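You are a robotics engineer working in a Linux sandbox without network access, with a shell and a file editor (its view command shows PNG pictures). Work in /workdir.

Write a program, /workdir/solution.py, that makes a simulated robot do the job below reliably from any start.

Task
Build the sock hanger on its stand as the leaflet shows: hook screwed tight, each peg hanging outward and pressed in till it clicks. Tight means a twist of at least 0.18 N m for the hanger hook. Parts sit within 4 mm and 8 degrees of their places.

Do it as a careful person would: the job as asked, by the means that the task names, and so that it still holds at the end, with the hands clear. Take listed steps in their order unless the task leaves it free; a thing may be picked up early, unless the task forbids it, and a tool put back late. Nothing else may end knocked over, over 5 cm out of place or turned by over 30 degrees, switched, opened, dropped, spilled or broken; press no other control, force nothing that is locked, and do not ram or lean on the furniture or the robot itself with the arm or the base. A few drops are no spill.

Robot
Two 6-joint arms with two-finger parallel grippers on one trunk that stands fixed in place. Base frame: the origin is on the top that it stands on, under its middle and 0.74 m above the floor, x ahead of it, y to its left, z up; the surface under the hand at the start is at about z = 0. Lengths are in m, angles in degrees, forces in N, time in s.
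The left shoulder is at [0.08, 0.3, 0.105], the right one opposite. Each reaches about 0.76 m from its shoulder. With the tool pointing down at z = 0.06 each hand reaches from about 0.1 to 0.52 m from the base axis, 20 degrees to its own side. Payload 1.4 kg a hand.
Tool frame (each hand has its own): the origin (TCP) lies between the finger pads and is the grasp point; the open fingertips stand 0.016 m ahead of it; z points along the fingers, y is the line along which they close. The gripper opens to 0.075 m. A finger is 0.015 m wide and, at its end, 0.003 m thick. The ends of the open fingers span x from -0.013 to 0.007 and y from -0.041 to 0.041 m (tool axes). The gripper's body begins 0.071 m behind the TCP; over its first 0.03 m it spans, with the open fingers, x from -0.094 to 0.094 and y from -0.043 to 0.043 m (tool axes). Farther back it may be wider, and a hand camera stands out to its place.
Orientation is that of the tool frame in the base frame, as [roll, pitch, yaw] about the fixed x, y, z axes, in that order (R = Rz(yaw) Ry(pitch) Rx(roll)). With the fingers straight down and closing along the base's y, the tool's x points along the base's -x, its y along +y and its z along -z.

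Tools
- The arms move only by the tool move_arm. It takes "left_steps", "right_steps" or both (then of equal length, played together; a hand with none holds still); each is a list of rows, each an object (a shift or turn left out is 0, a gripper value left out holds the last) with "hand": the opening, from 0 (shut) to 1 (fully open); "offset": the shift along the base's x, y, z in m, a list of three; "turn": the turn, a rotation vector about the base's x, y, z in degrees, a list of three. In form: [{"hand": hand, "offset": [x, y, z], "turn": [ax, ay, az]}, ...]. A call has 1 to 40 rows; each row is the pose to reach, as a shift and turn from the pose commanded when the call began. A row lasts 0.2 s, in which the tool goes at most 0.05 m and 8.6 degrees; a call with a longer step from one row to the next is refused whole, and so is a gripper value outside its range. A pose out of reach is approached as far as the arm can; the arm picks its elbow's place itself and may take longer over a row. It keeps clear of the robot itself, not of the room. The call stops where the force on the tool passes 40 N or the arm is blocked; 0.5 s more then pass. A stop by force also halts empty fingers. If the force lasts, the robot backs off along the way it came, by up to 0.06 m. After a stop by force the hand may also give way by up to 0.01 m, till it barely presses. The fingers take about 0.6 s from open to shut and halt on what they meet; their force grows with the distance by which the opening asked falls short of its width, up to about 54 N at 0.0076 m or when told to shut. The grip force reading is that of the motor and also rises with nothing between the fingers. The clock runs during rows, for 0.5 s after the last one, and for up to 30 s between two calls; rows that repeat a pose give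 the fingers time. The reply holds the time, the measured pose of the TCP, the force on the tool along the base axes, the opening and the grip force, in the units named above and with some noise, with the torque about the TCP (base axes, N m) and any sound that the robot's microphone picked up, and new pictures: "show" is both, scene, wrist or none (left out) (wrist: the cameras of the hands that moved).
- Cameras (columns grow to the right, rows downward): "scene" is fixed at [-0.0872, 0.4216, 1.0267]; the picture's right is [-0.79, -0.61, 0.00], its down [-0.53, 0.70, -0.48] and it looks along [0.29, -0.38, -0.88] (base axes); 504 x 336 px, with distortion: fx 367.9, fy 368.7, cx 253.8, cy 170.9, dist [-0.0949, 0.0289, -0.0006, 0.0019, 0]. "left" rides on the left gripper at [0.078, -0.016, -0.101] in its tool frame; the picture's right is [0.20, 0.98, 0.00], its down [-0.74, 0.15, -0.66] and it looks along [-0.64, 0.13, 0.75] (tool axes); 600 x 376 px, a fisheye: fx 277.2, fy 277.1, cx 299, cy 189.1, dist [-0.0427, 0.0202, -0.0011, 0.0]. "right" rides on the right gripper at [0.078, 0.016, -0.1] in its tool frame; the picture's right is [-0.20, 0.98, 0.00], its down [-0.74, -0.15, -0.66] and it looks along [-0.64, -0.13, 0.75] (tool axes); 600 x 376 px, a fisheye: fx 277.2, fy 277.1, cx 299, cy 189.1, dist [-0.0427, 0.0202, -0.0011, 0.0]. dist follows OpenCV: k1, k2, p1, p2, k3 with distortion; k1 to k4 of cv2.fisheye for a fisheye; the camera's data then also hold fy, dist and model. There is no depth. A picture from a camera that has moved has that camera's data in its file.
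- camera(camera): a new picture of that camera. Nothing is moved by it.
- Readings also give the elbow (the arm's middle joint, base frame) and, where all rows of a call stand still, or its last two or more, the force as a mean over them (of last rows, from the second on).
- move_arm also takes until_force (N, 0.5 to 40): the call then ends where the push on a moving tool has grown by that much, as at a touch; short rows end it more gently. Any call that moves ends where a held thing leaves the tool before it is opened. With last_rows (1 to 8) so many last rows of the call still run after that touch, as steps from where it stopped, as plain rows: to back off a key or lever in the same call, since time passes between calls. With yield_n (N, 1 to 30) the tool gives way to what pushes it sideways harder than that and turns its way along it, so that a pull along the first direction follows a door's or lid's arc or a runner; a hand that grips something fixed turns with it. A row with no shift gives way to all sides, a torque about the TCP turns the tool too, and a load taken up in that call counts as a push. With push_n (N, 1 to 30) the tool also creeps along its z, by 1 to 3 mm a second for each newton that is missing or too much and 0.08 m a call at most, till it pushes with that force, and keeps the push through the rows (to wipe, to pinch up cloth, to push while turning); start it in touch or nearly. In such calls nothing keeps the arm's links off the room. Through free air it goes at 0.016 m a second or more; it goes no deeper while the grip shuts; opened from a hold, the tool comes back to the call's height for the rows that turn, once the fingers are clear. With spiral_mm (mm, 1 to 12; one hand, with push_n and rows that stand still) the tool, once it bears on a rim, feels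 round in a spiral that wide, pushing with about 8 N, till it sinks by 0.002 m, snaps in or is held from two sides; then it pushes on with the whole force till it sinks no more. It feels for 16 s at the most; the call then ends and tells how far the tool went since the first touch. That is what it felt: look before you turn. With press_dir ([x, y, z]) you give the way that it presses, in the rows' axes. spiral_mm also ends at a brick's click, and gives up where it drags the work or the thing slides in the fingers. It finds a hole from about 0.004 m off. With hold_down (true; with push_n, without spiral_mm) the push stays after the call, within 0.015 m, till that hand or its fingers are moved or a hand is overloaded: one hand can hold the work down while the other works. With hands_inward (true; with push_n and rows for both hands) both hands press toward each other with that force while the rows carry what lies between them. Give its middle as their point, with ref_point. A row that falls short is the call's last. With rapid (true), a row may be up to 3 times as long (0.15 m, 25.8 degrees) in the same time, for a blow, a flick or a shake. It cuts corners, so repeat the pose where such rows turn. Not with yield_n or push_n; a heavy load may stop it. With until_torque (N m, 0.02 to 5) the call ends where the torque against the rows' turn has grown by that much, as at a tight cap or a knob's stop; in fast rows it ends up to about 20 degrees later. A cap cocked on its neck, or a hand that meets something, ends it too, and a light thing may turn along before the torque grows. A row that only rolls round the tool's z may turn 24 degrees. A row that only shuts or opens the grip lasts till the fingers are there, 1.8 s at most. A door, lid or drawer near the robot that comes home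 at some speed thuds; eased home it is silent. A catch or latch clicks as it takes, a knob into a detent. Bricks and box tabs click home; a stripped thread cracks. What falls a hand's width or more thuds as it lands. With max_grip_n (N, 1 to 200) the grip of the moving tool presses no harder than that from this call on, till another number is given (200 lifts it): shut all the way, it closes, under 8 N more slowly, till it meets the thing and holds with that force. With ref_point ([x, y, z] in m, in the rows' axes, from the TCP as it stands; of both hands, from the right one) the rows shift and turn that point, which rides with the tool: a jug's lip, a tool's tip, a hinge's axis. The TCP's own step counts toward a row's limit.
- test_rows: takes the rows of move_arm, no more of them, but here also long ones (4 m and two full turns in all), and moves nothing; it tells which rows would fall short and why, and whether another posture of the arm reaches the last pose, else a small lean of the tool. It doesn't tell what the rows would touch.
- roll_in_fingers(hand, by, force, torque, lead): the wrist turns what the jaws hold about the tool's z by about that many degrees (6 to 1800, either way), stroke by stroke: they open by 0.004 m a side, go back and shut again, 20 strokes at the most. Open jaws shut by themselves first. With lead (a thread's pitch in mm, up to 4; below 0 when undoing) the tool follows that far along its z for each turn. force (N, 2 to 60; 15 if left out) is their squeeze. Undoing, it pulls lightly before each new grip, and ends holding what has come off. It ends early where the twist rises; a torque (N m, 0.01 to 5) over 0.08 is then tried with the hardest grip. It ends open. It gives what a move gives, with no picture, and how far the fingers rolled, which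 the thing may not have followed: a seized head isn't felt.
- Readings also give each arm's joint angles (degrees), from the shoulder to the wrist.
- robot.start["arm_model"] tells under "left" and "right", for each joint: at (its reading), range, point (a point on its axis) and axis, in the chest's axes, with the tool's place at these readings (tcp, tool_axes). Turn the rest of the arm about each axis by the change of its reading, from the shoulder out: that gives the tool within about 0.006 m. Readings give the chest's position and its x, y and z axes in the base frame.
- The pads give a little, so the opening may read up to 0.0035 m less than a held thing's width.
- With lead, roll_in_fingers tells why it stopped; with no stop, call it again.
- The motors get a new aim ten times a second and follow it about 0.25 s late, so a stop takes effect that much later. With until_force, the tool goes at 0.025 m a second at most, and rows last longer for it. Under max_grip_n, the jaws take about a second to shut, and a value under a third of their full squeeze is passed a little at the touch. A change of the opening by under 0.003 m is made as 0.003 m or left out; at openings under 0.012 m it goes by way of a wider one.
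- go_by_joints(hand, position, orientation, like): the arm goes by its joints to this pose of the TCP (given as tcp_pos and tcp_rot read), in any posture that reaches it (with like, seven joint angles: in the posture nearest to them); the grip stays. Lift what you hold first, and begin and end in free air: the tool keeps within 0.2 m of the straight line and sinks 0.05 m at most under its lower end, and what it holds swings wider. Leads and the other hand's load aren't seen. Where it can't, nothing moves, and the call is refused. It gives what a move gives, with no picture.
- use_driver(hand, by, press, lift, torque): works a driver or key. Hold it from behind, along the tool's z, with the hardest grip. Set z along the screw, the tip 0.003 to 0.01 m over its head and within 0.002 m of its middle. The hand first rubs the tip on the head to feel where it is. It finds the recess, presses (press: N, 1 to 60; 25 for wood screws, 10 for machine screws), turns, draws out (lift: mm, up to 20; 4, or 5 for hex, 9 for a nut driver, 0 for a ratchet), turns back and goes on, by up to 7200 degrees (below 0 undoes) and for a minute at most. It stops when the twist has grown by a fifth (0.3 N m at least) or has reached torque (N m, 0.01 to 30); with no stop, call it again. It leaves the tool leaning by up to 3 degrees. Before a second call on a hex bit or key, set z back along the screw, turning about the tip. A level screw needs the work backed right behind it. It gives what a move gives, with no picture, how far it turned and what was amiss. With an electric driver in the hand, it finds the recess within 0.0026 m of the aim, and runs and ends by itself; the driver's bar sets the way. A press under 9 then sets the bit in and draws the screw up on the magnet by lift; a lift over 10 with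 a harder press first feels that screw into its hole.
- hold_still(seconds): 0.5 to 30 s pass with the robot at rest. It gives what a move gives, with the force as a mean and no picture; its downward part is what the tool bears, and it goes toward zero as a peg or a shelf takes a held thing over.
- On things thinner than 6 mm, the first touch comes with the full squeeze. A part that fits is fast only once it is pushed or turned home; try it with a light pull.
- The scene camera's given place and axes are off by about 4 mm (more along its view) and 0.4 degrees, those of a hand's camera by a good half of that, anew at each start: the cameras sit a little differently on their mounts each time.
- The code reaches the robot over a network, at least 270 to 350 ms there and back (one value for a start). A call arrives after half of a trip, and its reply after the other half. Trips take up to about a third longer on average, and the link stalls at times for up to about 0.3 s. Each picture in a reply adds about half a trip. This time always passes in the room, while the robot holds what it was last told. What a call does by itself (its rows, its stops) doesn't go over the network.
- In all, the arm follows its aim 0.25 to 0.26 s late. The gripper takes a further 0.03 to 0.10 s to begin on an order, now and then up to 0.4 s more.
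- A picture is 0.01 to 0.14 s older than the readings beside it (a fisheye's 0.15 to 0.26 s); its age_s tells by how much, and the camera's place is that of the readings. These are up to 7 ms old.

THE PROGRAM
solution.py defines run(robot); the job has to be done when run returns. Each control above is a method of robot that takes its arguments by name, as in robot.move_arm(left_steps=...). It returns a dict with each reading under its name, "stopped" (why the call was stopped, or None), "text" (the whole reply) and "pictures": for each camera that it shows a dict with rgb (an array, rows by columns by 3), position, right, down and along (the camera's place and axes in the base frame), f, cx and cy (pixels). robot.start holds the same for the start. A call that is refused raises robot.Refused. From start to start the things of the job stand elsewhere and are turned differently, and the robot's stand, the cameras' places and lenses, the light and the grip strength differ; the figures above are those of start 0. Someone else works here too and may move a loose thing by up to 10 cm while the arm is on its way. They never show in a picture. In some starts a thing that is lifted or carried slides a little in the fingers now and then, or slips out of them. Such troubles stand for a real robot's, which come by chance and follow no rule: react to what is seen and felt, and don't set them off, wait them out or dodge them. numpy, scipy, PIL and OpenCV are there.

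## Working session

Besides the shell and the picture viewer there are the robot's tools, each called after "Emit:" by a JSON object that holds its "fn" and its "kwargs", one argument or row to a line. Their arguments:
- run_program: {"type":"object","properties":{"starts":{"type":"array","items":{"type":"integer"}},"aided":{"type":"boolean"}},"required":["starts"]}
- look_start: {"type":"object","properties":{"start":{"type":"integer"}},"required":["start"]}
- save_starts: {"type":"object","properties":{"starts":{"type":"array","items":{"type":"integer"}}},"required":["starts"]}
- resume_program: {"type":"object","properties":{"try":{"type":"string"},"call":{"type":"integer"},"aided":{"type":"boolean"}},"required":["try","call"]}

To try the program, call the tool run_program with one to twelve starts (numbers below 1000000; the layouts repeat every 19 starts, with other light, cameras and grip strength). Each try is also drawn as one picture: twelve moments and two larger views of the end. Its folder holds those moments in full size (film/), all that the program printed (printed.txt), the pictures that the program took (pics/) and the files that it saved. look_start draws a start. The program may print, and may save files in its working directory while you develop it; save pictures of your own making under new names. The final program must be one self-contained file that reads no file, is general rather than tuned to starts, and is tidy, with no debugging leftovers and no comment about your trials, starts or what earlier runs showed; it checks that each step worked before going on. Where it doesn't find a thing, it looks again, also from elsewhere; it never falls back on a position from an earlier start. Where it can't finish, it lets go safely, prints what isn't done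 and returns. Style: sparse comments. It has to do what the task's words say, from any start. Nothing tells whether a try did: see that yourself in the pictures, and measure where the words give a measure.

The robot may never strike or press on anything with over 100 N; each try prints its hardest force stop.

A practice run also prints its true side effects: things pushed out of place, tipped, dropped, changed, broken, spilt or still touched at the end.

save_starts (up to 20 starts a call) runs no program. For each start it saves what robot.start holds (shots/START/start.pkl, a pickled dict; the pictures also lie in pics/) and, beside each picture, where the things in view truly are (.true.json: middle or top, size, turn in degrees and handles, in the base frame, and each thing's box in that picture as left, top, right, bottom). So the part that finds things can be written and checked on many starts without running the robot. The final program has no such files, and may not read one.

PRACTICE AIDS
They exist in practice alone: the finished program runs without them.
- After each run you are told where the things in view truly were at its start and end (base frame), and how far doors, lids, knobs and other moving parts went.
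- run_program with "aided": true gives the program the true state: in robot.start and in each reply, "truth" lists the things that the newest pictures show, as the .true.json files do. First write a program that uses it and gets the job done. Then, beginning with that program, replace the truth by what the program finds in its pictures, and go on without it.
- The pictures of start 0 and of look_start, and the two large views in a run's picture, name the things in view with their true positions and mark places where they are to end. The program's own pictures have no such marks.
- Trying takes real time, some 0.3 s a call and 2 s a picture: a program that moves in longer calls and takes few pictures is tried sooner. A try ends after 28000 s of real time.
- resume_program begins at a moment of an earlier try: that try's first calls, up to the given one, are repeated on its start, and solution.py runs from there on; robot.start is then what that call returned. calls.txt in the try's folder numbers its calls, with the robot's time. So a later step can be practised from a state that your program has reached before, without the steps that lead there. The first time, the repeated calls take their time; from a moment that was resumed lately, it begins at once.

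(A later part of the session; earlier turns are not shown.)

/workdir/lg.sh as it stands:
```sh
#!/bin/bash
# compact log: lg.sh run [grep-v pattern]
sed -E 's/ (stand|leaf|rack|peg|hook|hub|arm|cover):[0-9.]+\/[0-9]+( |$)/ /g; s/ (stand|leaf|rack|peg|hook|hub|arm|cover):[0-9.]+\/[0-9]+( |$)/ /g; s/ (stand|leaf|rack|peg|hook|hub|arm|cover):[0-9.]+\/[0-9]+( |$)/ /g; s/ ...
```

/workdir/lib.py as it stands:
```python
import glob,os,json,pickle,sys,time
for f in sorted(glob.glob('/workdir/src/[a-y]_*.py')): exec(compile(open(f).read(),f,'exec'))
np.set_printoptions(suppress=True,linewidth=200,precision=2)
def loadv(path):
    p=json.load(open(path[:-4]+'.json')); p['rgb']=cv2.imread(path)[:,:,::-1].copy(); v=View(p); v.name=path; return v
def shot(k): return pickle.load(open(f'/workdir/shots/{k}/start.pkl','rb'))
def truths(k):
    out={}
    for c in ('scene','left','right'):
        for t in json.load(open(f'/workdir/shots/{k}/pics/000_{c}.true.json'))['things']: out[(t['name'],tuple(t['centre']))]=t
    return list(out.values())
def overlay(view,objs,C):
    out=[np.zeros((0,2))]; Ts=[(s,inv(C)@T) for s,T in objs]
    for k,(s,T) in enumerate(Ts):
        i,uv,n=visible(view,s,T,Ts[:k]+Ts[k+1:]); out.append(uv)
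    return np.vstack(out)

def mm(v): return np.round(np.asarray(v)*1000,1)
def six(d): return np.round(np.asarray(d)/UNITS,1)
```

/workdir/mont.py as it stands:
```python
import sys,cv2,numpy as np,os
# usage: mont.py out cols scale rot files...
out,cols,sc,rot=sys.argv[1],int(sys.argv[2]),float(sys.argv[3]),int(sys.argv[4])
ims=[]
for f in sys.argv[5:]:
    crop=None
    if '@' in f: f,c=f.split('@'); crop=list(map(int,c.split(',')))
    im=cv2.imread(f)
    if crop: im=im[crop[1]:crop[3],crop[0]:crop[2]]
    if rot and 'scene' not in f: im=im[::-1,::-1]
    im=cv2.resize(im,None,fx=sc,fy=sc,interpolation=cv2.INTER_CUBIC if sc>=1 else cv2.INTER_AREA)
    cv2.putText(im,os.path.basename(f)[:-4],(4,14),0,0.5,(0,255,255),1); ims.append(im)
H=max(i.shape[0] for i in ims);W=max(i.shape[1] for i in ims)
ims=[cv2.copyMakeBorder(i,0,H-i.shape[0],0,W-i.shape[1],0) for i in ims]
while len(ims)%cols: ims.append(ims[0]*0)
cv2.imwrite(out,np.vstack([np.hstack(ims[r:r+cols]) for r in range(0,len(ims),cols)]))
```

```bash
cd /workdir; ./lg.sh 020_start28 | grep -v "stops so far: 1'\]$" | sed -n '/PLAN hub/,$p' | grep -v -E "part off|HOME|look" | head -120
```

```text
[19] PLAN hub [ 265.3 -415.1 31. ] right [0, 0, 34]/300/25 slot 0 
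[27] took hub [-0.4 0. 0.2 -0. -0.1 -0. ] open 13.0
[35] wiggle
[36] wiggle
[48] released hub [386.8 65. 70.7] yaw 135.6 tilt 0.0
[48] CHECKPOINT placing arm(s) real 241s sim 142.1
[48] PLAN arm [428.8 232. 7.2] left [38, 0, 2]/0/20 slot 4 
[55] took arm [0.4 0. 0.1 0. 0. 0. ] open 11.0
[64] released arm [408.4 44.8 90.7] yaw -44.2 tilt 0.7
[64] PLAN arm [383.9 257.9 7.1] left [38, 0, 2]/0/20 slot 5 
[69] took arm [ 0.5 0. -0.4 0. 0.1 0. ] open 11.2
[78] released arm [417.6 65.6 89.4] yaw 0.3 tilt 0.7
[78] PLAN arm [330.6 272. 7.2] left [38, 0, 2]/0/20 slot 3 
[85] took arm [-0.3 0. 0.6 0. -0. 0. ] open 11.2
[94] released arm [387. 35.5 90.4] yaw -89.6 tilt 0.7
[94] PLAN arm [225.7 392.8 7.2] left [38, 0, 2]/180/20 slot 0 
[99] took arm [ 0.7 0. -0.2 0. -0.1 0. ] open 11.2
[112] released arm [365.7 87. 90.1] yaw 135.5 tilt 0.5
[112] PLAN arm [404.2 401.4 6.9] left [38, 0, 2]/180/20 slot 7 
[117] took arm [-0.2 -0. -0.4 -0. 0.1 0. ] open 11.2
[128] released arm [386.3 96. 90.7] yaw 90.4 tilt 0.3
[128] PLAN arm [526.6 435.1 7.4] left [38, 0, 2]/180/20 slot 1 
[133] took arm [ 0.3 -0. 0.3 -0. -0. -0. ] open 11.0
[143] released arm [357.2 64.5 90.2] yaw -179.6 tilt 0.6
[143] PLAN arm [229.9 186.7 7.4] left [0, 0, -2]/0/20 slot 2 RELAY [198. 245.1 0. ] yaw -100.0 tilt 0.0
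[151] took arm [-1.4 -0. -2.5 0. -0.3 -0. ] open 12.2
[158] released arm [196.5 244. 1.1] yaw -98.8 tilt 0.3
[158] PLAN arm [189.5 198.7 7.2] left [38, 0, 2]/0/20 slot 6 
[163] took arm [-0.1 0. 0.3 0. -0.1 0. ] open 11.2
[170] wiggle
[174] released arm [408.5 86.4 90.2] yaw 46.0 tilt 0.3
[174] PLAN arm [154.1 314.1 7.3] left [0, 0, -2]/0/5 slot 2 RELAY [233. 315.1 0. ] yaw -100.0 tilt 0.0
[175] move_arm stopped: stopped in row 25 (left hand): the arm was blocked (arm near the robot's body); the commanded pose is now the measured one ['stops so far: 1', "st
Setback: the left arm was stopped: stopped in row 25 (left hand): the arm was blocked (arm near the robot's body); the commanded pose is now the measured one.
[175] PLAN arm [154.1 314.1 7.3] left [0, 0, -2]/180/5 slot 2 RELAY [247.9 309.7 0. ] yaw -120.0 tilt 0.0
[176] move_arm stopped: None ["left hand out of reach, approached as far as the arm can: row 5 (row 5: the arm would meet the robot's body; short by 0.005 m and 8.0 degre
[177] move_arm stopped: None ["left hand out of reach, approached as far as the arm can: row 1 (row 1: the arm would meet the robot's body; short by 0.002 m and 6.0 degre
[185] move_arm stopped: None ['left hand out of reach, approached as far as the arm can: row 10 (row 10: joint 4 at its end (1 is at the shoulder); short by 0.005 m and 6
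Setback: the arm was missed by the fingers.
[185] LOSE arm [154.8 360. 0. ] yaw -89.9 tilt 0.1
[186] ADD arm [154.3 359.9 0.1] yaw -89.8 tilt 0.2 sure 0.90 
[186] PLAN arm [154.4 314.1 7.4] left [0, 0, -2]/0/5 slot 2 RELAY [233. 315.1 0. ] yaw -100.0 tilt 0.0
[187] move_arm stopped: None ['left hand out of reach, approached as far as the arm can: row 1 (row 1: joint 4, 6 at its end (1 is at the shoulder); short by 0.001 m and 
Setback: the arm was missed by the fingers.
[196] LOSE arm [154.2 359.6 0.1] yaw -89.9 tilt 0.2
[197] ADD arm [154.5 359.8 0. ] yaw -89.9 tilt 0.2 sure 0.92 
[197] PLAN arm [154.6 313.9 7.2] left [0, 0, -2]/180/5 slot 2 RELAY [247.9 309.7 0. ] yaw -120.0 tilt 0.0
[198] move_arm stopped: None ['left hand out of reach, approached as far as the arm can: row 1 (row 1: joint 4, 6 at its end (1 is at the shoulder); short by 0.005 m and 
[200] move_arm stopped: None ['left hand out of reach, approached as far as the arm can: row 1 (row 1: joint 4, 6 at its end (1 is at the shoulder); short by 0.003 m and 
[201] move_arm stopped: None ["left hand out of reach, approached as far as the arm can: row 1 (row 1: the arm would meet the robot's body; short by 0.007 m and 0.0 degre
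[202] move_arm stopped: None ["left hand out of reach, approached as far as the arm can: row 1 (row 1: the arm would meet the robot's body; short by 0.006 m and 0.0 degre
Setback: a place is out of reach.
[207] PLAN arm [154.2 314.3 7.2] left [0, 0, -2]/0/5 slot 2 RELAY [233. 315.1 0. ] yaw -100.0 tilt 0.0
[208] move_arm stopped: None ['left hand out of reach, approached as far as the arm can: row 17 (row 17: joint 4 at its end (1 is at the shoulder); short by 0.005 m and 6
[217] move_arm stopped: None ['left hand out of reach, approached as far as the arm can: row 7 (row 7: joint 4 at its end (1 is at the shoulder); short by 0.007 m and 3.0
Setback: the arm was missed by the fingers.
[217] LOSE arm [154.5 359.5 0. ] yaw -89.6 tilt 0.2
[218] ADD arm [153.6 359. -0.5] yaw -89.6 tilt 0.3 sure 0.97 
[218] PLAN arm [154. 313.2 7. ] left [0, 0, -2]/0/5 slot 2 RELAY [233. 315.1 0. ] yaw -100.0 tilt 0.0
[219] move_arm stopped: None ['left hand out of reach, approached as far as the arm can: row 1 (row 1: joint 4 at its end (1 is at the shoulder); short by 0.004 m and 4.0
[229] move_arm stopped: None ['left hand out of reach, approached as far as the arm can: row 8 (row 8: joint 4 at its end (1 is at the shoulder); short by 0.006 m and 3.0
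Setback: the arm was missed by the fingers.
[229] LOSE arm [154.4 359.2 -0.4] yaw -89.6 tilt 0.3
[230] ADD arm [152.5 359.4 -0.2] yaw -90.0 tilt 5.2 sure 0.95 askew
[230] PLAN arm [153.2 313.5 6.3] left [0, 0, -2]/180/5 slot 2 RELAY [247.9 309.7 0. ] yaw -120.0 tilt 0.0
[231] move_arm stopped: None ['left hand out of reach, approached as far as the arm can: row 1 (row 1: joint 4 at its end (1 is at the shoulder); short by 0.002 m and 4.0
[240] move_arm stopped: None ['left hand out of reach, approached as far as the arm can: row 3 (row 3: joint 4 at its end (1 is at the shoulder); short by 0.018 m and 4.0
Setback: the arm was missed by the fingers.
[240] LOSE arm [149.9 360.1 -0.9] yaw -90.5 tilt 15.1
[241] ADD arm [153.2 358.9 0.1] yaw -89.7 tilt 0.2 sure 0.93 
[241] PLAN arm [153.5 313.1 7.2] left [0, 0, -2]/0/5 slot 2 RELAY [233. 315.1 0. ] yaw -100.0 tilt 0.0
[242] move_arm stopped: None ['left hand out of reach, approached as far as the arm can: row 1 (row 1: joint 4 at its end (1 is at the shoulder); short by 0.009 m and 3.0
[251] move_arm stopped: None ['left hand out of reach, approached as far as the arm can: row 8 (row 8: joint 4 at its end (1 is at the shoulder); short by 0.007 m and 6.0
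Setback: the arm was missed by the fingers.
[251] LOSE arm [153.3 359.4 0.1] yaw -89.4 tilt 0.3
[252] ADD arm [153.4 358.6 0. ] yaw -89.7 tilt 0.2 sure 0.93 
[252] PLAN arm [153.6 312.8 7.2] left [0, 0, -2]/0/5 slot 2 RELAY [233. 315.1 0. ] yaw -100.0 tilt 0.0
[253] move_arm stopped: None ['left hand out of reach, approached as far as the arm can: row 2 (row 2: joint 4 at its end (1 is at the shoulder); short by 0.006 m and 8.0
[263] move_arm stopped: None ['left hand out of reach, approached as far as the arm can: row 11 (row 11: joint 4, 6 at its end (1 is at the shoulder); short by 0.008 m an
Setback: the arm was missed by the fingers.
[263] LOSE arm [153.4 359.1 0. ] yaw -89.8 tilt 0.2
[264] move_arm stopped: None ['left hand out of reach, approached as far as the arm can: row 1 (row 1: joint 4, 6 at its end (1 is at the shoulder); short by 0.004 m and 
[264] CHECKPOINT end real 1105s sim 602.0
[264] stand [387.2 65.5 0. ] yaw 0.2 tilt 0.0
[264] arm 6 [408.8 86.5 90. ] yaw 46.3 tilt 0.6
[264] arm 1 [357.1 64.4 90.3] yaw -179.5 tilt 0.9
[264] arm 5 [417.3 65.5 89.5] yaw 0.7 tilt 0.5
[264] arm 7 [387.4 95.1 90.3] yaw 90.9 tilt 0.8
[264] hub 0 [386.9 65.6 70.6] yaw 134.2 tilt 0.1
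[264] arm 3 [387.7 35.3 90. ] yaw -89.6 tilt 1.3
[264] arm 4 [408.4 44.3 89.6] yaw -43.7 tilt 0.5
[264] arm 0 [366.5 86.6 90.1] yaw 135.4 tilt 0.5
Not done: placing 1 arm(s), placing 1 cover(s), placing 1 hook(s), tightening the hook, placing 8 peg(s), pressing 8 peg(s) in, straightening the hanger.
```

```bash
cd /workdir && ./lg.sh 020_start32 | grep -E "PLAN|Setback|LOSE|ADD|released|CHECK|PRESS|TIGHTEN|SLID|heard|wiggle|SKEW" | cut -c1-150
```

```text
[0] CHECKPOINT finding the parts real 0s sim 0.0
[1] ADD cover [ 281.9 -230. -0. ] yaw -2.1 tilt 0.1 sure 0.84 
[1] ADD cover [ 449.6 -170.6 -0.2] yaw 0.1 tilt 0.1 sure 0.92 
[1] ADD arm [390.1 667.2 -0.1] yaw -80.9 tilt 0.0 sure 0.81 
[1] ADD arm [569.3 672.6 -0.1] yaw -77.9 tilt 0.1 sure 0.82 
[1] ADD arm [352.2 688.5 -0.1] yaw -100.3 tilt 0.1 sure 0.78 
[1] ADD arm [393.9 534.7 -0.1] yaw -84.9 tilt 0.1 sure 0.80 
[1] ADD arm [447.3 533.2 -0.2] yaw -78.0 tilt 0.0 sure 0.78 
[1] ADD arm [354.8 538. -0.3] yaw -110.1 tilt 0.2 sure 0.76 
[1] ADD arm [225.7 397.5 -0.1] yaw -127.7 tilt 0.2 sure 0.53 
[4] ADD hub [ 279.1 -224.6 0.1] yaw 42.7 tilt 0.1 sure 0.83 
[4] ADD arm [239. 661.2 -0.1] yaw -62.8 tilt 0.1 sure 0.71 
[4] ADD arm [226. 397.9 -0.3] yaw -127.7 tilt 0.3 sure 0.53 
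[13] ADD arm [223.9 397.2 -0.2] yaw -127.8 tilt 0.1 sure 0.89 
[18] CHECKPOINT placing hub(s) real 97s sim 63.0
[18] PLAN hub [ 279.1 -224.6 31.1] left [0, 0, 34]/255/35 slot 0 
[31] wiggle
[32] wiggle
[45] released hub [384.8 277.3 70.7] yaw 134.8 tilt 0.2
[45] CHECKPOINT placing arm(s) real 229s sim 138.0
[45] PLAN arm [456.8 488.4 7.1] left [38, 0, 2]/0/20 slot 5 
[55] wiggle
[56] wiggle
[64] released arm [415.8 277.9 89.6] yaw -0.2 tilt 0.4
[64] PLAN arm [195.8 361. 7.1] left [38, 0, 2]/180/0 slot 3 
[79] released arm [384.7 248. 89.6] yaw -90.0 tilt 2.3
[79] PLAN arm [339.1 495. 7.2] left [38, 0, 2]/180/10 slot 7 
Setback: the arm is not where it was.
[81] LOSE arm [400.8 445.4 -0.3] yaw 95.1 tilt 0.2
[82] ADD arm [384.4 456.9 0.6] yaw -119.6 tilt 0.1 sure 0.41 
[82] PLAN arm [361.7 417.1 7.9] left [38, 0, 2]/180/0 slot 7 
[99] released arm [384.7 307.7 90.2] yaw 90.2 tilt 4.1
[99] PLAN arm [397.9 489.1 7.2] left [38, 0, 2]/180/0 slot 0 
[112] released arm [363.3 298. 90. ] yaw 135.6 tilt 2.5
[112] PLAN arm [344. 643.4 7.2] left [38, 0, 2]/180/20 slot 1 
[126] released arm [354.6 276.6 90.1] yaw -178.6 tilt 0.9
[126] PLAN arm [397.3 622. 7.2] left [38, 0, 2]/180/20 slot 2 
[141] released arm [363.1 256.2 89.8] yaw -134.5 tilt 0.7
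[141] PLAN arm [259.9 620.4 7.3] left [70, 0, 2]/0/0 slot 6 
Setback: the arm was missed by the fingers.
[149] LOSE arm [238.9 661.8 -0.1] yaw -63.2 tilt 0.1
[150] ADD arm [239.7 662.4 -2.6] yaw -63.7 tilt 2.6 sure 0.84 askew
[150] PLAN arm [578.9 627.8 7.2] left [0, 0, -2]/0/5 slot 4 RELAY [424.2 515. 0. ] yaw 0.0 tilt 0.0
[165] released arm [423.1 517.2 1.6] yaw -1.0 tilt 1.4
[165] PLAN arm [468.9 516.3 7.2] left [38, 0, 2]/0/20 slot 6 
[180] released arm [406.1 298.3 89.6] yaw 45.0 tilt 0.6
[180] PLAN arm [259.7 621.5 6.5] left [38, 0, 2]/180/20 slot 4 RELAY [365.1 485.6 0. ] yaw 140.0 tilt 0.0
[192] released arm [366.3 486.3 -0.2] yaw 140.1 tilt 4.8
[192] PLAN arm [330.8 515.1 7.2] left [38, 0, 2]/0/20 slot 4 
[209] released arm [405.5 256.2 90.3] yaw -45.0 tilt 1.2
[209] CHECKPOINT placing cover(s) real 1064s sim 550.3
[209] PLAN cover [ 449.7 -170.6 8.9] left [0, 0, 6]/315/45 slot 0 
[226] released cover [384.2 276.2 102.7] yaw 44.3 tilt 0.2
[226] CHECKPOINT placing hook(s) real 1160s sim 593.6
[226] PLAN hook [385.4 -2.2 53.1] left [0, 8, 55]/90/40 slot 0 
[243] released hook [385.2 278. 129. ] yaw -144.2 tilt 1.2
[243] CHECKPOINT tightening the hook real 1238s sim 632.3
[305] TIGHTEN True
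[309] CHECKPOINT placing peg(s) real 1705s sim 841.2
[309] PLAN peg [295.5 101.8 42. ] left [3, 0, 2]/180/25 slot 1 
[322] released peg [266. 279.5 106.5] yaw -179.7 tilt 0.5
[322] PLAN peg [338.1 77.4 42.1] left [0, 0, 0]/90/25 slot 3 
[335] released peg [383.2 157.8 106.3] yaw -91.2 tilt 0.4
[335] PLAN peg [251.5 127.2 42.1] left [3, 0, 2]/180/15 slot 0 
[351] released peg [300.9 362.8 106.9] yaw 135.5 tilt 1.0
[351] PLAN peg [302. 15.2 42.2] left [0, 0, 0]/90/25 slot 2 
[361] wiggle
[362] wiggle
[367] released peg [303. 190. 106.2] yaw -132.5 tilt 0.1
[367] PLAN peg [207.5 152.3 42.1] left [0, 0, 0]/90/25 slot 4 
[381] released peg [472.2 196.2 106. ] yaw -42.7 tilt 0.4
[381] PLAN peg [171.6 89.8 42.4] left [17, 0, 2]/0/5 slot 7 
[397] released peg [381.4 398.2 105.7] yaw 92.4 tilt 1.3
[397] PLAN peg [258.5 40.1 42.3] left [0, 0, 0]/90/5 slot 5 
[411] released peg [504.5 281.4 106.6] yaw 1.8 tilt 0.3
[411] PLAN peg [380. 410.8 88.4] left [0, 0, 0]/270/25 slot 6 
[427] released peg [466.7 364.4 106.5] yaw 47.0 tilt 0.2
[427] PLAN peg [215.1 64.8 42.3] left [17, 0, 2]/0/5 slot 7 
[439] wiggle
[444] released peg [381.2 399. 105.8] yaw 92.7 tilt 0.5
[444] CHECKPOINT pressing peg(s) in real 2571s sim 1215.8
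[444] PRESS left {0: '[0, 0, 0]/240/10', 1: '[0, 0, 0]/240/20', 5: '[0, 0, 0]/300/20', 6: '[0, 0, 0]/270/20', 7: '[0, 0, 0]/270/10'} hold [ -0.3 -39.2
[458] move_arm stopped: None ['heard: snap']
[460] PRESSED 5 True
[469] move_arm stopped: None ['heard: snap']
[471] PRESSED 6 True
[479] move_arm stopped: None ['heard: snap']
[481] PRESSED 7 True
[488] move_arm stopped: None ['heard: snap']
[490] PRESSED 0 True
[498] move_arm stopped: None ['heard: snap']
[500] PRESSED 1 True
[502] PRESS left {3: '[0, 0, 0]/120/20', 4: '[0, 0, 0]/60/20'} hold [-38.1 2.2 118.1] 29 70
[514] move_arm stopped: None ['heard: snap']
[516] PRESSED 3 True
[523] PRESSED 4 False
Setback: a peg did not click.
[525] PRESS left {4: '[0, 0, 0]/90/20'} hold [-28.7 -29.6 119.8] 46 60
Setback: the peg is not where it was.
[531] LOSE peg [471. 194.6 106.4] yaw -43.6 tilt 0.5
[531] CHECKPOINT placing peg(s) real 3362s sim 1400.7
Setback: a peg can't be found.
Setback: a peg can't be found.
Setback: a peg can't be found.
Setback: a peg can't be found.
Setback: a peg can't be found.
Setback: a peg can't be found.
Setback: a peg can't be found.
[684] CHECKPOINT end real 3958s sim 1667.5
```

```bash
cd /workdir && ./lg.sh 020_start32 | sed -n '/^\[444\] PRESS/,/^\[545\]/p' | grep -v "^\[4[6-9]" | cut -c1-200; grep -E "^\[(518|523|531|532)\] look" runs/020_start32/printed.txt
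```

```text
[444] PRESS left {0: '[0, 0, 0]/240/10', 1: '[0, 0, 0]/240/20', 5: '[0, 0, 0]/300/20', 6: '[0, 0, 0]/270/20', 7: '[0, 0, 0]/270/10'} hold [ -0.3 -39.2 119.8] 90 60
[446] look right eye [-2.7 2.1 1.6 -0.9 0.4 0.4] peg:0.52/237 arm:0.54/104 1.7s
[448] bear right depth 8.0 miss [3.2 2.1 0.6] F [0.8 2.1 1.9]
[449] bear right depth 20.0 miss [ 5.4 6.4 -0.5] F [0.4 1.7 2.2]
[450] look left eye [-0.1 0.2 -0.4 -0. -0.2 0.1] cover:0.70/73 0.5s
[450] HOME? peg 5 [ 0.2 0.5 2.7 -0.4 -0.7 0.4] True
[453] bear left depth 8.0 miss [-0.2 -0.1 0.6] F [2. 1.1 4.7]
[454] bear left depth 15.7 miss [ 0. 0.6 -0.3] F [-2.6 0.4 4.9]
[455] bear left depth 27.7 miss [-0.2 0.2 -1.4] F [ 0.7 0.6 10. ]
[456] bear left depth 39.7 miss [-0.4 -0.3 -2.5] F [ 1.3 0.7 14.3]
[457] bear left depth 51.7 miss [ 1.1 -0.3 -4.4] F [-6.5 1.4 13.5]
[458] move_arm stopped: None ['heard: snap']
[458] bear left depth 63.7 miss [ 0.9 -0.2 -6.7] F [-4.9 0.8 19. ]
[500] look left eye [ 0.2 0.2 -0.1 -0.2 0.1 0.1] peg:0.44/211 arm:0.94/95 0.5s
[500] PRESSED 1 True
[502] PRESS left {3: '[0, 0, 0]/120/20', 4: '[0, 0, 0]/60/20'} hold [-38.1 2.2 118.1] 29 70
[503] look right eye [ 2.6 5. 1.4 -1. -0.7 -0.5] peg:0.33/65 0.8s
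[505] bear right depth 8.0 miss [0.4 1.2 0.2] F [1. 0.6 1.7]
[506] bear right depth 20.0 miss [ 1. 5.3 -0.8] F [0.3 1. 2.8]
[507] look left eye [ 0.3 -0.6 -0.5 0. 0. -0. ] peg:0.75/305 arm:0.52/89 0.7s
[507] HOME? peg 3 [-0.1 -0.1 2. 0.1 0. -0.5] True
[510] bear left depth 8.0 miss [ 0.9 -0.5 0.7] F [ 0.8 -1.6 5.6]
[511] bear left depth 14.4 miss [ 1.5 -0.3 -0.1] F [ 1.7 -1.3 10.8]
[512] bear left depth 20.4 miss [ 1.5 -0.2 -0.5] F [-1.1 0.4 9.7]
[513] bear left depth 29.9 miss [ 1.8 -0.4 -1.4] F [-2.9 1.2 13.7]
[514] move_arm stopped: None ['heard: snap']
[514] bear left depth 39.8 miss [ 2.5 -0.4 -3.1] F [-2.7 -0.5 18.6]
[516] look left eye [-0.7 0.7 0.2 0.1 0. -0.1] peg:0.00/20 hub:0.39/99 0.4s
[516] PRESSED 3 True
[517] move_arm stopped: None ['left hand out of reach, approached as far as the arm can: row 4 (row 4: the arm would meet the other arm; short by 0.024 m and 3.0 degrees)
[517] look left eye [-0.1 -0.2 -0.2 -0. -0.1 -0.1] cover:0.76/198 arm:0.74/164 0.5s
[517] HOME? peg 4 [ 1. 1.3 1.7 -0.1 0.3 -0.4] True
[518] move_arm stopped: None ['left hand out of reach, approached as far as the arm can: row 1 (row 1: the arm would meet the other arm; short by 0.006 m and 0.0 degrees)
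[521] bear left depth 8.0 miss [-35.4 -20. 1. ] F [ 5.6 -3.4 3.4]
[523] look left eye [-0.2 0. 0.1 -0.1 0.1 -0.1] cover:0.68/193 arm:0.74/91 0.4s
[523] PRESSED 4 False
Setback: a peg did not click.
[525] PRESS left {4: '[0, 0, 0]/90/20'} hold [-28.7 -29.6 119.8] 46 60
[526] move_arm stopped: None ['left hand out of reach, approached as far as the arm can: row 1 (row 1: the arm would meet the other arm; short by 0.032 m and 4.0 degrees)
[527] move_arm stopped: None ['right hand out of reach, approached as far as the arm can: row 2 (row 2: the arm would meet the other arm; short by 0.009 m and 4.0 degrees
[527] look right eye [-0.1 3.1 -0.5 -0.7 -0. -0.2] peg:0.00/17 0.7s
[529] bear right depth 8.0 miss [-6.1 31.9 -2.2] F [0.2 1.3 0.9]
[530] move_arm stopped: None ['left hand out of reach, approached as far as the arm can: row 1 (row 1: the arm would meet the other arm; short by 0.027 m and 4.0 degrees)
[530] look left eye [ 0. 0. -0. 0. -0. -0.] 0.0s
[531] move_arm stopped: None ['right hand out of reach, approached as far as the arm can: row 1 (row 1: the arm would meet the other arm; short by 0.009 m and 3.0 degrees
Setback: the peg is not where it was.
[531] LOSE peg [471. 194.6 106.4] yaw -43.6 tilt 0.5
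[531] CHECKPOINT placing peg(s) real 3362s sim 1400.7
[532] look right eye [-1. -1.8 1.8 0.6 0.3 0.3] peg:0.57/61 3.7s
[534] move_arm stopped: None ['left hand out of reach, approached as far as the arm can: row 2 (row 2: joint 4 at its end (1 is at the shoulder); short by 0.045 m and 3.0
[535] look right eye [ 0.9 -0.4 0. 0. -0. -0.3] arm:0.57/4 0.6s
[537] move_arm stopped: None ['left hand out of reach, approached as far as the arm can: row 1 (row 1: joint 4 at its end (1 is at the shoulder); short by 0.034 m and 4.0
[540] move_arm stopped: None ['left hand out of reach, approached as far as the arm can: row 1 (row 1: joint 4 at its end (1 is at the shoulder); short by 0.044 m and 8.0
[542] move_arm stopped: None ['left hand out of reach, approached as far as the arm can: row 14 (row 14: joint 4 at its end (1 is at the shoulder); short by 0.013 m and 3
[546] move_arm stopped: None ['left hand out of reach, approached as far as the arm can: row 8 (row 8: joint 4 at its end (1 is at the shoulder); short by 0.015 m and 4.0
[546] look left eye [ 0. 0. -0. -0. 0. -0.] 0.0s
[547] move_arm stopped: None ['left hand out of reach, approached as far as the arm can: row 1 (row 1: joint 4 at its end (1 is at the shoulder); short by 0.035 m and 7.0
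[548] look left eye [ 0. 0. 0. 0. -0. -0.] 0.0s
[549] move_arm stopped: None ['left hand out of reach, approached as far as the arm can: row 1 (row 1: joint 4 at its end (1 is at the shoulder); short by 0.035 m and 7.0
[550] look left eye [ 0. -0. 0. -0. 0. 0.] 0.0s
[551] move_arm stopped: None ['left hand out of reach, approached as far as the arm can: row 2 (row 2: joint 4 at its end (1 is at the shoulder); short by 0.041 m and 8.0
[552] move_arm stopped: None ['left hand out of reach, approached as far as the arm can: row 6 (row 6: joint 1 at its end (1 is at the shoulder); short by 0.035 m and 4.0
[552] look left eye [ 0. 0. 0. 0. 0. -0.] 0.0s
[553] move_arm stopped: None ["left hand out of reach, approached as far as the arm can: row 6 (row 6: the arm can't take that pose from this posture; short by 0.04 m and
[554] move_arm stopped: None ['left hand out of reach, approached as far as the arm can: row 2 (row 2: joint 1 at its end (1 is at the shoulder); short by 0.031 m and 4.0
[554] look left eye [ 0. 0. 0. 0. 0. -0.] 0.0s
[555] move_arm stopped: None ['left hand out of reach, approached as far as the arm can: row 1 (row 1: joint 1 at its end (1 is at the shoulder); short by 0.015 m and 3.0
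[556] move_arm stopped: None ['left hand out of reach, approached as far as the arm can: row 1 (row 1: joint 1 at its end (1 is at the shoulder); short by 0.015 m and 3.0
[556] look left eye [ 0. 0. 0. 0. 0. -0.] 0.0s
[557] move_arm stopped: None ['left hand out of reach, approached as far as the arm can: row 1 (row 1: joint 1 at its end (1 is at the shoulder); short by 0.029 m and 6.0
[558] look right eye [-0.2 0.3 0.3 0.2 0. -0. ] arm:0.41/186 0.5s
[560] move_arm stopped: None ['left hand out of reach, approached as far as the arm can: row 1 (row 1: joint 1 at its end (1 is at the shoulder); short by 0.042 m and 7.0
[561] move_arm stopped: None ['left hand out of reach, approached as far as the arm can: row 1 (row 1: joint 1, 3 at its end (1 is at the shoulder); short by 0.033 m and 
[561] look left eye [ 0. 0. 0. -0. 0. -0.] 0.0s
[562] move_arm stopped: None ['left hand out of reach, approached as far as the arm can: row 1 (row 1: joint 1 at its end (1 is at the shoulder); short by 0.034 m and 8.0
[563] move_arm stopped: None ['left hand out of reach, approached as far as the arm can: row 1 (row 1: joint 1 at its end (1 is at the shoulder); short by 0.022 m and 4.0
[563] look left eye [ 0. 0. -0. -0. -0. -0.] 0.0s
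[564] move_arm stopped: None ['left hand out of reach, approached as far as the arm can: row 1 (row 1: joint 1 at its end (1 is at the shoulder); short by 0.032 m and 7.0
[565] move_arm stopped: None ['left hand out of reach, approached as far as the arm can: row 1 (row 1: joint 1, 3 at its end (1 is at the shoulder); short by 0.03 m and 4
[565] look left eye [ 0. -0. -0. 0. 0. -0.] 0.0s
[566] move_arm stopped: None ['left hand out of reach, approached as far as the arm can: row 1 (row 1: joint 1 at its end (1 is at the shoulder); short by 0.042 m and 7.0
[567] look right eye [ 0.6 -0.3 0.7 0. 0.3 0.1] 0.1s
[569] move_arm stopped: None ['left hand out of reach, approached as far as the arm can: row 1 (row 1: joint 1 at its end (1 is at the shoulder); short by 0.043 m and 7.0
[569] look left eye [-0. 0. -0. 0. 0. -0.] 0.0s
[570] move_arm stopped: None ['left hand out of reach, approached as far as the arm can: row 1 (row 1: joint 1 at its end (1 is at the shoulder); short by 0.046 m and 8.0
[571] look right eye [ 0. 0.3 -0.5 0.1 -0.1 -0.1] 0.1s
[573] move_arm stopped: None ['left hand out of reach, approached as far as the arm can: row 1 (row 1: joint 1 at its end (1 is at the shoulder); short by 0.043 m and 7.0
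[573] look left eye [ 0. 0. 0. -0. -0. -0.] 0.0s
[574] move_arm stopped: None ['left hand out of reach, approached as far as the arm can: row 1 (row 1: joint 1 at its end (1 is at the shoulder); short by 0.048 m and 6.0
[575] look right eye [-0.1 -0.1 0. 0.1 -0.1 -0. ] 0.1s
[577] move_arm stopped: None ['left hand out of reach, approached as far as the arm can: row 1 (row 1: joint 1 at its end (1 is at the shoulder); short by 0.042 m and 7.0
[577] look left eye [ 0. -0. 0. 0. -0. -0.] 0.0s
Setback: a peg can't be found.
[578] look left eye [ 0. -0. 0. 0. -0. -0.] 1.8s
[579] move_arm stopped: None ['left hand out of reach, approached as far as the arm can: row 1 (row 1: joint 1 at its end (1 is at the shoulder); short by 0.045 m and 7.0
[580] move_arm stopped: None ['left hand out of reach, approached as far as the arm can: row 1 (row 1: joint 1 at its end (1 is at the shoulder); short by 0.032 m and 4.0
[580] look left eye [ 0. -0. -0. -0. 0. 0.] 0.0s
[582] move_arm stopped: None ['left hand out of reach, approached as far as the arm can: row 1 (row 1: joint 1 at its end (1 is at the shoulder); short by 0.043 m and 8.0
[583] move_arm stopped: None ['left hand out of reach, approached as far as the arm can: row 2 (row 2: joint 1 at its end (1 is at the shoulder); short by 0.033 m and 3.0
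[583] look left eye [ 0. -0. 0. -0. -0. -0.] 0.0s
[584] move_arm stopped: None ['left hand out of reach, approached as far as the arm can: row 1 (row 1: joint 1 at its end (1 is at the shoulder); short by 0.013 m and 2.0
[585] move_arm stopped: None ['left hand out of reach, approached as far as the arm can: row 1 (row 1: joint 1 at its end (1 is at the shoulder); short by 0.025 m and 5.0
[585] look left eye [-0. 0. 0. -0. -0. -0.] 0.0s
[587] move_arm stopped: None ['left hand out of reach, approached as far as the arm can: row 1 (row 1: joint 1 at its end (1 is at the shoulder); short by 0.039 m and 7.0
[589] move_arm stopped: None ['left hand out of reach, approached as far as the arm can: row 1 (row 1: joint 1 at its end (1 is at the shoulder); short by 0.044 m and 6.0
[590] move_arm stopped: None ['left hand out of reach, approached as far as the arm can: row 1 (row 1: joint 1 at its end (1 is at the shoulder); short by 0.018 m and 4.0
[592] move_arm stopped: None ['left hand out of reach, approached as far as the arm can: row 1 (row 1: joint 1 at its end (1 is at the shoulder); short by 0.039 m and 8.0
[593] move_arm stopped: None ['left hand out of reach, approached as far as the arm can: row 1 (row 1: joint 1 at its end (1 is at the shoulder); short by 0.023 m and 4.0
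[597] move_arm stopped: None ['left hand out of reach, approached as far as the arm can: row 1 (row 1: joint 1 at its end (1 is at the shoulder); short by 0.033 m and 8.0
[598] move_arm stopped: None ['left hand out of reach, approached as far as the arm can: row 1 (row 1: joint 1 at its end (1 is at the shoulder); short by 0.027 m and 4.0
[598] look left eye [0. 0. 0. 0. 0. 0.] 0.0s
[599] move_arm stopped: None ['left hand out of reach, approached as far as the arm can: row 1 (row 1: joint 1 at its end (1 is at the shoulder); short by 0.041 m and 7.0
[600] move_arm stopped: None ['left hand out of reach, approached as far as the arm can: row 1 (row 1: joint 1 at its end (1 is at the shoulder); short by 0.025 m and 4.0
[600] look left eye [ 0. 0. 0. 0. 0. -0.] 0.0s
[601] move_arm stopped: None ['left hand out of reach, approached as far as the arm can: row 1 (row 1: joint 1 at its end (1 is at the shoulder); short by 0.029 m and 6.0
[602] move_arm stopped: None ['left hand out of reach, approached as far as the arm can: row 1 (row 1: joint 1 at its end (1 is at the shoulder); short by 0.023 m and 3.0
[602] look left eye [ 0. 0. 0. -0. 0. -0.] 0.0s
[603] move_arm stopped: None ['left hand out of reach, approached as far as the arm can: row 1 (row 1: joint 1 at its end (1 is at the shoulder); short by 0.03 m and 6.0 
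[604] move_arm stopped: None ['left hand out of reach, approached as far as the arm can: row 1 (row 1: joint 1 at its end (1 is at the shoulder); short by 0.025 m and 3.0
[604] look left eye [0. 0. 0. 0. 0. 0.] 0.0s
[605] move_arm stopped: None ['left hand out of reach, approached as far as the arm can: row 1 (row 1: joint 1 at its end (1 is at the shoulder); short by 0.036 m and 6.0
[606] move_arm stopped: None ['left hand out of reach, approached as far as the arm can: row 1 (row 1: joint 1 at its end (1 is at the shoulder); short by 0.023 m and 3.0
[606] look left eye [ 0. 0. 0. 0. 0. -0.] 0.0s
[607] move_arm stopped: None ['left hand out of reach, approached as far as the arm can: row 1 (row 1: joint 1 at its end (1 is at the shoulder); short by 0.029 m and 5.0
[608] move_arm stopped: None ['left hand out of reach, approached as far as the arm can: row 1 (row 1: joint 1 at its end (1 is at the shoulder); short by 0.019 m and 3.0
[608] look left eye [ 0. 0. 0. 0. 0. -0.] 0.0s
[609] move_arm stopped: None ['left hand out of reach, approached as far as the arm can: row 1 (row 1: joint 1 at its end (1 is at the shoulder); short by 0.032 m and 6.0
[610] look right eye [-0.2 0.2 0. -0. -0. -0.1] arm:0.40/203 0.3s
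[612] move_arm stopped: None ['left hand out of reach, approached as far as the arm can: row 1 (row 1: joint 1 at its end (1 is at the shoulder); short by 0.042 m and 7.0
[613] move_arm stopped: None ['left hand out of reach, approached as far as the arm can: row 1 (row 1: joint 1 at its end (1 is at the shoulder); short by 0.032 m and 5.0
[613] look left eye [ 0. 0. 0. -0. -0. -0.] 0.0s
[614] move_arm stopped: None ['left hand out of reach, approached as far as the arm can: row 1 (row 1: joint 1 at its end (1 is at the shoulder); short by 0.033 m and 7.0
[615] move_arm stopped: None ['left hand out of reach, approached as far as the arm can: row 1 (row 1: joint 1 at its end (1 is at the shoulder); short by 0.023 m and 4.0
[615] look left eye [ 0. -0. 0. 0. 0. -0.] 0.0s
[616] move_arm stopped: None ['left hand out of reach, approached as far as the arm can: row 1 (row 1: joint 1 at its end (1 is at the shoulder); short by 0.032 m and 7.0
[617] move_arm stopped: None ['left hand out of reach, approached as far as the arm can: row 1 (row 1: joint 1 at its end (1 is at the shoulder); short by 0.025 m and 4.0
[617] look left eye [ 0. 0. 0. -0. 0. -0.] 0.0s
[618] move_arm stopped: None ['left hand out of reach, approached as far as the arm can: row 1 (row 1: joint 1 at its end (1 is at the shoulder); short by 0.044 m and 7.0
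[619] look right eye [ 0.3 0. 0.3 -0.1 0.2 0.1] 0.0s
[621] move_arm stopped: None ['left hand out of reach, approached as far as the arm can: row 1 (row 1: joint 1 at its end (1 is at the shoulder); short by 0.045 m and 7.0
[621] look left eye [ 0. 0. -0. -0. 0. -0.] 0.0s
[622] move_arm stopped: None ['left hand out of reach, approached as far as the arm can: row 1 (row 1: joint 1 at its end (1 is at the shoulder); short by 0.048 m and 8.0
[623] look right eye [ 0. 0.2 -0.2 0. -0. -0. ] 0.1s
[625] move_arm stopped: None ['left hand out of reach, approached as far as the arm can: row 1 (row 1: joint 1 at its end (1 is at the shoulder); short by 0.044 m and 7.0
[626] look left eye [0. 0. 0. 0. 0. 0.] 0.0s
[627] move_arm stopped: None ['left hand out of reach, approached as far as the arm can: row 1 (row 1: joint 1 at its end (1 is at the shoulder); short by 0.044 m and 6.0
[628] look right eye [-0.1 -0.1 -0.1 0. -0.1 0. ] 0.2s
[630] move_arm stopped: None ['left hand out of reach, approached as far as the arm can: row 1 (row 1: joint 1 at its end (1 is at the shoulder); short by 0.045 m and 7.0
[630] look left eye [-0. -0. 0. -0. 0. -0.] 0.0s
Setback: a peg can't be found.
[631] look left eye [-0. -0. 0. -0. 0. -0.] 2.2s
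[632] move_arm stopped: None ['left hand out of reach, approached as far as the arm can: row 1 (row 1: joint 1 at its end (1 is at the shoulder); short by 0.048 m and 7.0
[633] move_arm stopped: None ['left hand out of reach, approached as far as the arm can: row 1 (row 1: joint 1 at its end (1 is at the shoulder); short by 0.033 m and 4.0
[633] look left eye [ 0. -0. 0. -0. 0. -0.] 0.0s
[635] move_arm stopped: None ['left hand out of reach, approached as far as the arm can: row 1 (row 1: joint 1 at its end (1 is at the shoulder); short by 0.042 m and 8.0
[636] move_arm stopped: None ['left hand out of reach, approached as far as the arm can: row 3 (row 3: joint 1 at its end (1 is at the shoulder); short by 0.028 m and 3.0
[636] look left eye [ 0. 0. 0. 0. -0. 0.] 0.0s
[637] move_arm stopped: None ['left hand out of reach, approached as far as the arm can: row 1 (row 1: joint 1 at its end (1 is at the shoulder); short by 0.02 m and 2.0 
[638] move_arm stopped: None ['left hand out of reach, approached as far as the arm can: row 1 (row 1: joint 1 at its end (1 is at the shoulder); short by 0.027 m and 5.0
[638] look left eye [ 0. 0. 0. -0. -0. 0.] 0.0s
[640] move_arm stopped: None ['left hand out of reach, approached as far as the arm can: row 1 (row 1: joint 1 at its end (1 is at the shoulder); short by 0.04 m and 6.0 
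[642] move_arm stopped: None ['left hand out of reach, approached as far as the arm can: row 1 (row 1: joint 1 at its end (1 is at the shoulder); short by 0.042 m and 6.0
[643] move_arm stopped: None ['left hand out of reach, approached as far as the arm can: row 1 (row 1: joint 1 at its end (1 is at the shoulder); short by 0.018 m and 4.0
[645] move_arm stopped: None ['left hand out of reach, approached as far as the arm can: row 1 (row 1: joint 1 at its end (1 is at the shoulder); short by 0.04 m and 8.0 
[646] move_arm stopped: None ['left hand out of reach, approached as far as the arm can: row 1 (row 1: joint 1 at its end (1 is at the shoulder); short by 0.024 m and 4.0
[650] move_arm stopped: None ['left hand out of reach, approached as far as the arm can: row 1 (row 1: joint 1 at its end (1 is at the shoulder); short by 0.032 m and 7.0
[651] move_arm stopped: None ['left hand out of reach, approached as far as the arm can: row 1 (row 1: joint 1 at its end (1 is at the shoulder); short by 0.022 m and 3.0
[651] look left eye [0. 0. 0. 0. 0. 0.] 0.0s
[652] move_arm stopped: None ['left hand out of reach, approached as far as the arm can: row 1 (row 1: joint 1 at its end (1 is at the shoulder); short by 0.034 m and 6.0
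[653] move_arm stopped: None ['left hand out of reach, approached as far as the arm can: row 1 (row 1: joint 1 at its end (1 is at the shoulder); short by 0.01 m and 1.0 
[653] look left eye [ 0. 0. 0. 0. 0. -0.] 0.0s
[654] move_arm stopped: None ['left hand out of reach, approached as far as the arm can: row 1 (row 1: joint 1 at its end (1 is at the shoulder); short by 0.019 m and 4.0
[655] move_arm stopped: None ['left hand out of reach, approached as far as the arm can: row 1 (row 1: joint 1 at its end (1 is at the shoulder); short by 0.021 m and 3.0
[655] look left eye [ 0. 0. 0. 0. -0. -0.] 0.0s
[656] move_arm stopped: None ['left hand out of reach, approached as far as the arm can: row 1 (row 1: joint 1 at its end (1 is at the shoulder); short by 0.032 m and 6.0
[657] move_arm stopped: None ['left hand out of reach, approached as far as the arm can: row 1 (row 1: joint 1 at its end (1 is at the shoulder); short by 0.025 m and 3.0
[657] look left eye [ 0. 0. -0. -0. 0. -0.] 0.0s
[658] move_arm stopped: None ['left hand out of reach, approached as far as the arm can: row 1 (row 1: joint 1 at its end (1 is at the shoulder); short by 0.032 m and 5.0
[659] move_arm stopped: None ['left hand out of reach, approached as far as the arm can: row 1 (row 1: joint 1 at its end (1 is at the shoulder); short by 0.012 m and 2.0
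[659] look left eye [ 0. 0. -0. 0. 0. -0.] 0.0s
[660] move_arm stopped: None ['left hand out of reach, approached as far as the arm can: row 1 (row 1: joint 1 at its end (1 is at the shoulder); short by 0.032 m and 6.0
[661] move_arm stopped: None ['left hand out of reach, approached as far as the arm can: row 1 (row 1: joint 1 at its end (1 is at the shoulder); short by 0.024 m and 4.0
[661] look left eye [ 0. 0. 0. -0. -0. -0.] 0.0s
[662] move_arm stopped: None ['left hand out of reach, approached as far as the arm can: row 1 (row 1: joint 1 at its end (1 is at the shoulder); short by 0.028 m and 5.0
[663] look right eye [ 0.2 0. 0.1 -0. 0. -0. ] arm:0.42/205 0.4s
[665] move_arm stopped: None ['left hand out of reach, approached as far as the arm can: row 1 (row 1: joint 1 at its end (1 is at the shoulder); short by 0.043 m and 7.0
[666] move_arm stopped: None ['left hand out of reach, approached as far as the arm can: row 1 (row 1: joint 1 at its end (1 is at the shoulder); short by 0.023 m and 3.0
[666] look left eye [ 0. 0. 0. 0. 0. -0.] 0.0s
[667] move_arm stopped: None ['left hand out of reach, approached as far as the arm can: row 1 (row 1: joint 1 at its end (1 is at the shoulder); short by 0.03 m and 6.0 
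[668] move_arm stopped: None ['left hand out of reach, approached as far as the arm can: row 1 (row 1: joint 1 at its end (1 is at the shoulder); short by 0.024 m and 4.0
[668] look left eye [ 0. 0. 0. -0. -0. 0.] 0.0s
[669] move_arm stopped: None ['left hand out of reach, approached as far as the arm can: row 1 (row 1: joint 1 at its end (1 is at the shoulder); short by 0.035 m and 8.0
[670] move_arm stopped: None ['left hand out of reach, approached as far as the arm can: row 1 (row 1: joint 1, 3 at its end (1 is at the shoulder); short by 0.025 m and 
[670] look left eye [ 0. 0. -0. 0. -0. -0.] 0.0s
[671] move_arm stopped: None ['left hand out of reach, approached as far as the arm can: row 1 (row 1: joint 1 at its end (1 is at the shoulder); short by 0.043 m and 6.0
[672] look right eye [ 0.2 0.1 0.1 -0.1 0.2 0. ] 0.0s
[674] move_arm stopped: None ['left hand out of reach, approached as far as the arm can: row 1 (row 1: joint 1 at its end (1 is at the shoulder); short by 0.046 m and 7.0
[674] look left eye [ 0. 0. -0. 0. 0. -0.] 0.0s
[675] move_arm stopped: None ['left hand out of reach, approached as far as the arm can: row 1 (row 1: joint 1 at its end (1 is at the shoulder); short by 0.042 m and 7.0
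[676] look right eye [-0.1 0.1 -0.2 0. -0.1 0. ] 0.1s
[678] move_arm stopped: None ['left hand out of reach, approached as far as the arm can: row 1 (row 1: joint 1 at its end (1 is at the shoulder); short by 0.045 m and 7.0
[679] look left eye [ 0. 0. 0. 0. 0. -0.] 0.0s
[680] move_arm stopped: None ['left hand out of reach, approached as far as the arm can: row 1 (row 1: joint 1 at its end (1 is at the shoulder); short by 0.051 m and 6.0
[681] look right eye [-0. 0. -0.1 -0. -0.1 -0.1] 0.1s
[683] move_arm stopped: None ['left hand out of reach, approached as far as the arm can: row 1 (row 1: joint 1 at its end (1 is at the shoulder); short by 0.034 m and 5.0
[683] look left eye [ 0. 0. 0. 0. 0. -0.] 0.0s
Setback: a peg can't be found.
Setback: a peg can't be found.
Setback: a peg can't be found.
Setback: a peg can't be found.
Setback: a peg can't be found.
[684] move_arm stopped: None ['left hand out of reach, approached as far as the arm can: row 1 (row 1: joint 1 at its end (1 is at the shoulder); short by 0.042 m and 6.0
[684] CHECKPOINT end real 3958s sim 1667.5
[684] stand [384.9 277.4 0. ] yaw 0.1 tilt 0.0
[684] hook 0 [384.3 275.9 120.5] yaw -108.4 tilt 0.3
[684] peg 0 [297.2 359.2 105.8] yaw 137.5 tilt 0.4
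[684] peg 1 [264.8 272.8 106.2] yaw -178.5 tilt 0.2
[684] peg 3 [387.6 157.2 105.5] yaw -89.0 tilt 0.1
[684] peg 6 [468.3 361.9 106.2] yaw 46.6 tilt 0.4
[684] peg 7 [380.9 396.8 106.2] yaw 93.0 tilt 0.5
[684] peg 5 [504.6 279.5 105.6] yaw 2.8 tilt 0.6
[684] peg 2 [303.9 188.3 106.5] yaw -132.3 tilt 0.3
[684] cover 0 [384.5 276.1 102. ] yaw 43.7 tilt 0.4
[684] arm 2 [364. 255.1 89.8] yaw -132.2 tilt 1.0
[684] arm 6 [405.8 296.7 89.8] yaw 46.1 tilt 1.3
[684] arm 1 [356. 276.7 89.8] yaw -178.1 tilt 0.4
[684] arm 0 [364.8 297.7 89.8] yaw 137.0 tilt 1.7
[684] arm 5 [414. 276.3 89.8] yaw 2.2 tilt 0.3
[684] hub 0 [384.5 276.2 70.1] yaw 135.3 tilt 0.0
[684] arm 3 [385. 247.4 90. ] yaw -88.3 tilt 1.2
[684] arm 7 [385. 306.1 90. ] yaw 91.9 tilt 1.9
[684] arm 4 [405.2 256.3 90. ] yaw -42.9 tilt 1.4
Not done: placing 1 peg(s), pressing 2 peg(s) in, straightening the hanger.
[523] look left eye [-0.2  0.   0.1 -0.1  0.1 -0.1] stand:0.72/385 leaf:0.85/137 hook:0.75/141 peg:0.55/339 peg:0.33/18 peg:0.68/337 peg:0.67/329 cover:0.68/193 arm:0.75/132 arm:0.62/152 arm:0.44/87 arm:0.78/54 hub:0.36/98 arm:0.85/134 arm:0.41/38 arm:0.74/91 0.4s
[532] look right eye [-1.  -1.8  1.8  0.6  0.3  0.3] stand:0.60/549 leaf:0.25/138 hook:0.25/16 peg:0.37/181 peg:0.33/150 peg:0.53/134 peg:0.55/68 peg:0.57/61 cover:0.56/39 arm:0.70/117 arm:0.62/120 arm:0.57/86 hub:0.50/12 arm:0.63/66 3.7s
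```

```bash
cd /workdir && ls runs/020_start32/ov | grep -E "^05[0-5].*jpg" | tr '\n' ' '; python3 mont.py /tmp/m.png 2 0.7 0 runs/020_start32/ov/051[7-9]_*.jpg runs/020_start32/ov/052[0-4]_*.jpg runs/020_start32/ov/053[0-2]_*.jpg
```

```text
0500_left.jpg 0503_right.jpg 0507_left.jpg 0516_left.jpg 0517_left.jpg 0523_left.jpg 0527_right.jpg 0530_left.jpg 0532_right.jpg 0535_right.jpg 0546_left.jpg 0548_left.jpg 0550_left.jpg 0552_left.jpg 0554_left.jpg 0556_left.jpg 0558_right.jpg 
```

```bash
cd /workdir && grep -E "^\[(517|518|526|527|553)\] +move" runs/020_start32/printed.txt; grep -E "^\[(175|176|177|185)\] +move" runs/020_start28/printed.txt; grep -h "out of reach" runs/0[01]*/printed.txt | cut -c1-330 | head -8; sed -n '516,522p' runs/020_start32/calls.txt | cut -c1-250; python3 -c "
from lib import *
m=shot(0)['arm_model']['left']
for k,v in m.items(): print(k,v)
print([k for k in shot(0) if k!='pictures'])"
```

```text
[517]     move_arm stopped: None ['left hand out of reach, approached as far as the arm can: row 4 (row 4: the arm would meet the other arm; short by 0.024 m and 3.0 degrees)']
[518]     move_arm stopped: None ['left hand out of reach, approached as far as the arm can: row 1 (row 1: the arm would meet the other arm; short by 0.006 m and 0.0 degrees)']
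[526]     move_arm stopped: None ['left hand out of reach, approached as far as the arm can: row 1 (row 1: the arm would meet the other arm; short by 0.032 m and 4.0 degrees)']
[527]     move_arm stopped: None ['right hand out of reach, approached as far as the arm can: row 2 (row 2: the arm would meet the other arm; short by 0.009 m and 4.0 degrees)']
[553]     move_arm stopped: None ["left hand out of reach, approached as far as the arm can: row 6 (row 6: the arm can't take that pose from this posture; short by 0.04 m and 7.0 degrees)"]
[175]     move_arm stopped: stopped in row 25 (left hand): the arm was blocked (arm near the robot's body); the commanded pose is now the measured one ['stops so far: 1', "stopped in row 25 (left hand): the arm was blocked (arm near the robot's body); the commanded pose is now the measured one"]
[176]     move_arm stopped: None ["left hand out of reach, approached as far as the arm can: row 5 (row 5: the arm would meet the robot's body; short by 0.005 m and 8.0 degrees)", 'stops so far: 1']
[177]     move_arm stopped: None ["left hand out of reach, approached as far as the arm can: row 1 (row 1: the arm would meet the robot's body; short by 0.002 m and 6.0 degrees)", 'stops so far: 1']
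[185]     move_arm stopped: None ['left hand out of reach, approached as far as the arm can: row 10 (row 10: joint 4 at its end (1 is at the shoulder); short by 0.005 m and 6.0 degrees)', 'stops so far: 1']
left hand out of reach, approached as far as the arm can: row 2 (row 2: the arm is stretched; short by 0.017 m and 2.0 degrees)
left hand out of reach, approached as far as the arm can: row 1 (row 1: the arm is stretched; short by 0.019 m and 3.0 degrees)
    raise Trouble("a place is out of reach")
<run_path>.Trouble: a place is out of reach
    raise Trouble("a place is out of reach")
<run_path>.Trouble: a place is out of reach
    raise Trouble("a place is out of reach")
<run_path>.Trouble: a place is out of reach
516 1368.9 s move_arm
517 1371.2 s move_arm
518 1373.1 s move_arm
519 1374.2 s move_arm
520 1375.2 s move_arm
521 1376.7 s move_arm
522 1378.0 s move_arm
at [0.35, 25.74, 0.0, 75.72, 80.08, 89.9, 0.36]
range [[-148.0, 173.0], [-88.0, 118.0], [0.0, 0.0], [2.0, 175.0], [-88.0, 88.0], [2.0, 178.0], [-118.0, 118.0]]
point [[0.06, 0.3, -0.0409], [0.08, 0.2999, 0.0], [0.08, 0.2999, 0.0], [0.1947, 0.2992, 0.2378], [0.4467, 0.2976, 0.2479], [0.4842, 0.2974, 0.1729], [0.4438, 0.2976, 0.1387]]
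axis [[0.0, 0.0, -1.0], [0.0061, 1.0, 0.0], [0.0, 0.0, 0.0], [0.0061, 1.0, 0.0], [0.0061, 1.0, 0.0], [0.9996, -0.0061, -0.0269], [0.0269, 0.0016, 0.9996]]
slides [False, False, False, False, False, False, False]
tcp [0.3962, 0.2974, 0.0089]
tool_axes [[-0.9996, -0.0003, 0.0269], [-0.0003, 1.0, -0.0015], [-0.0269, -0.0016, -0.9996]]
['stopped', 'text', 'time', 'left_tcp_pos', 'left_tcp_rot', 'left_force', 'left_torque', 'left_grip_width', 'left_finger_force', 'left_joint angles', 'left_elbow', 'right_tcp_pos', 'right_tcp_rot', 'right_force', 'right_torque', 'right_grip_width', 'right_finger_force', 'right_joint angles', 'right_elbow', 'chest position', 'chest axes', 'arm_model']
```

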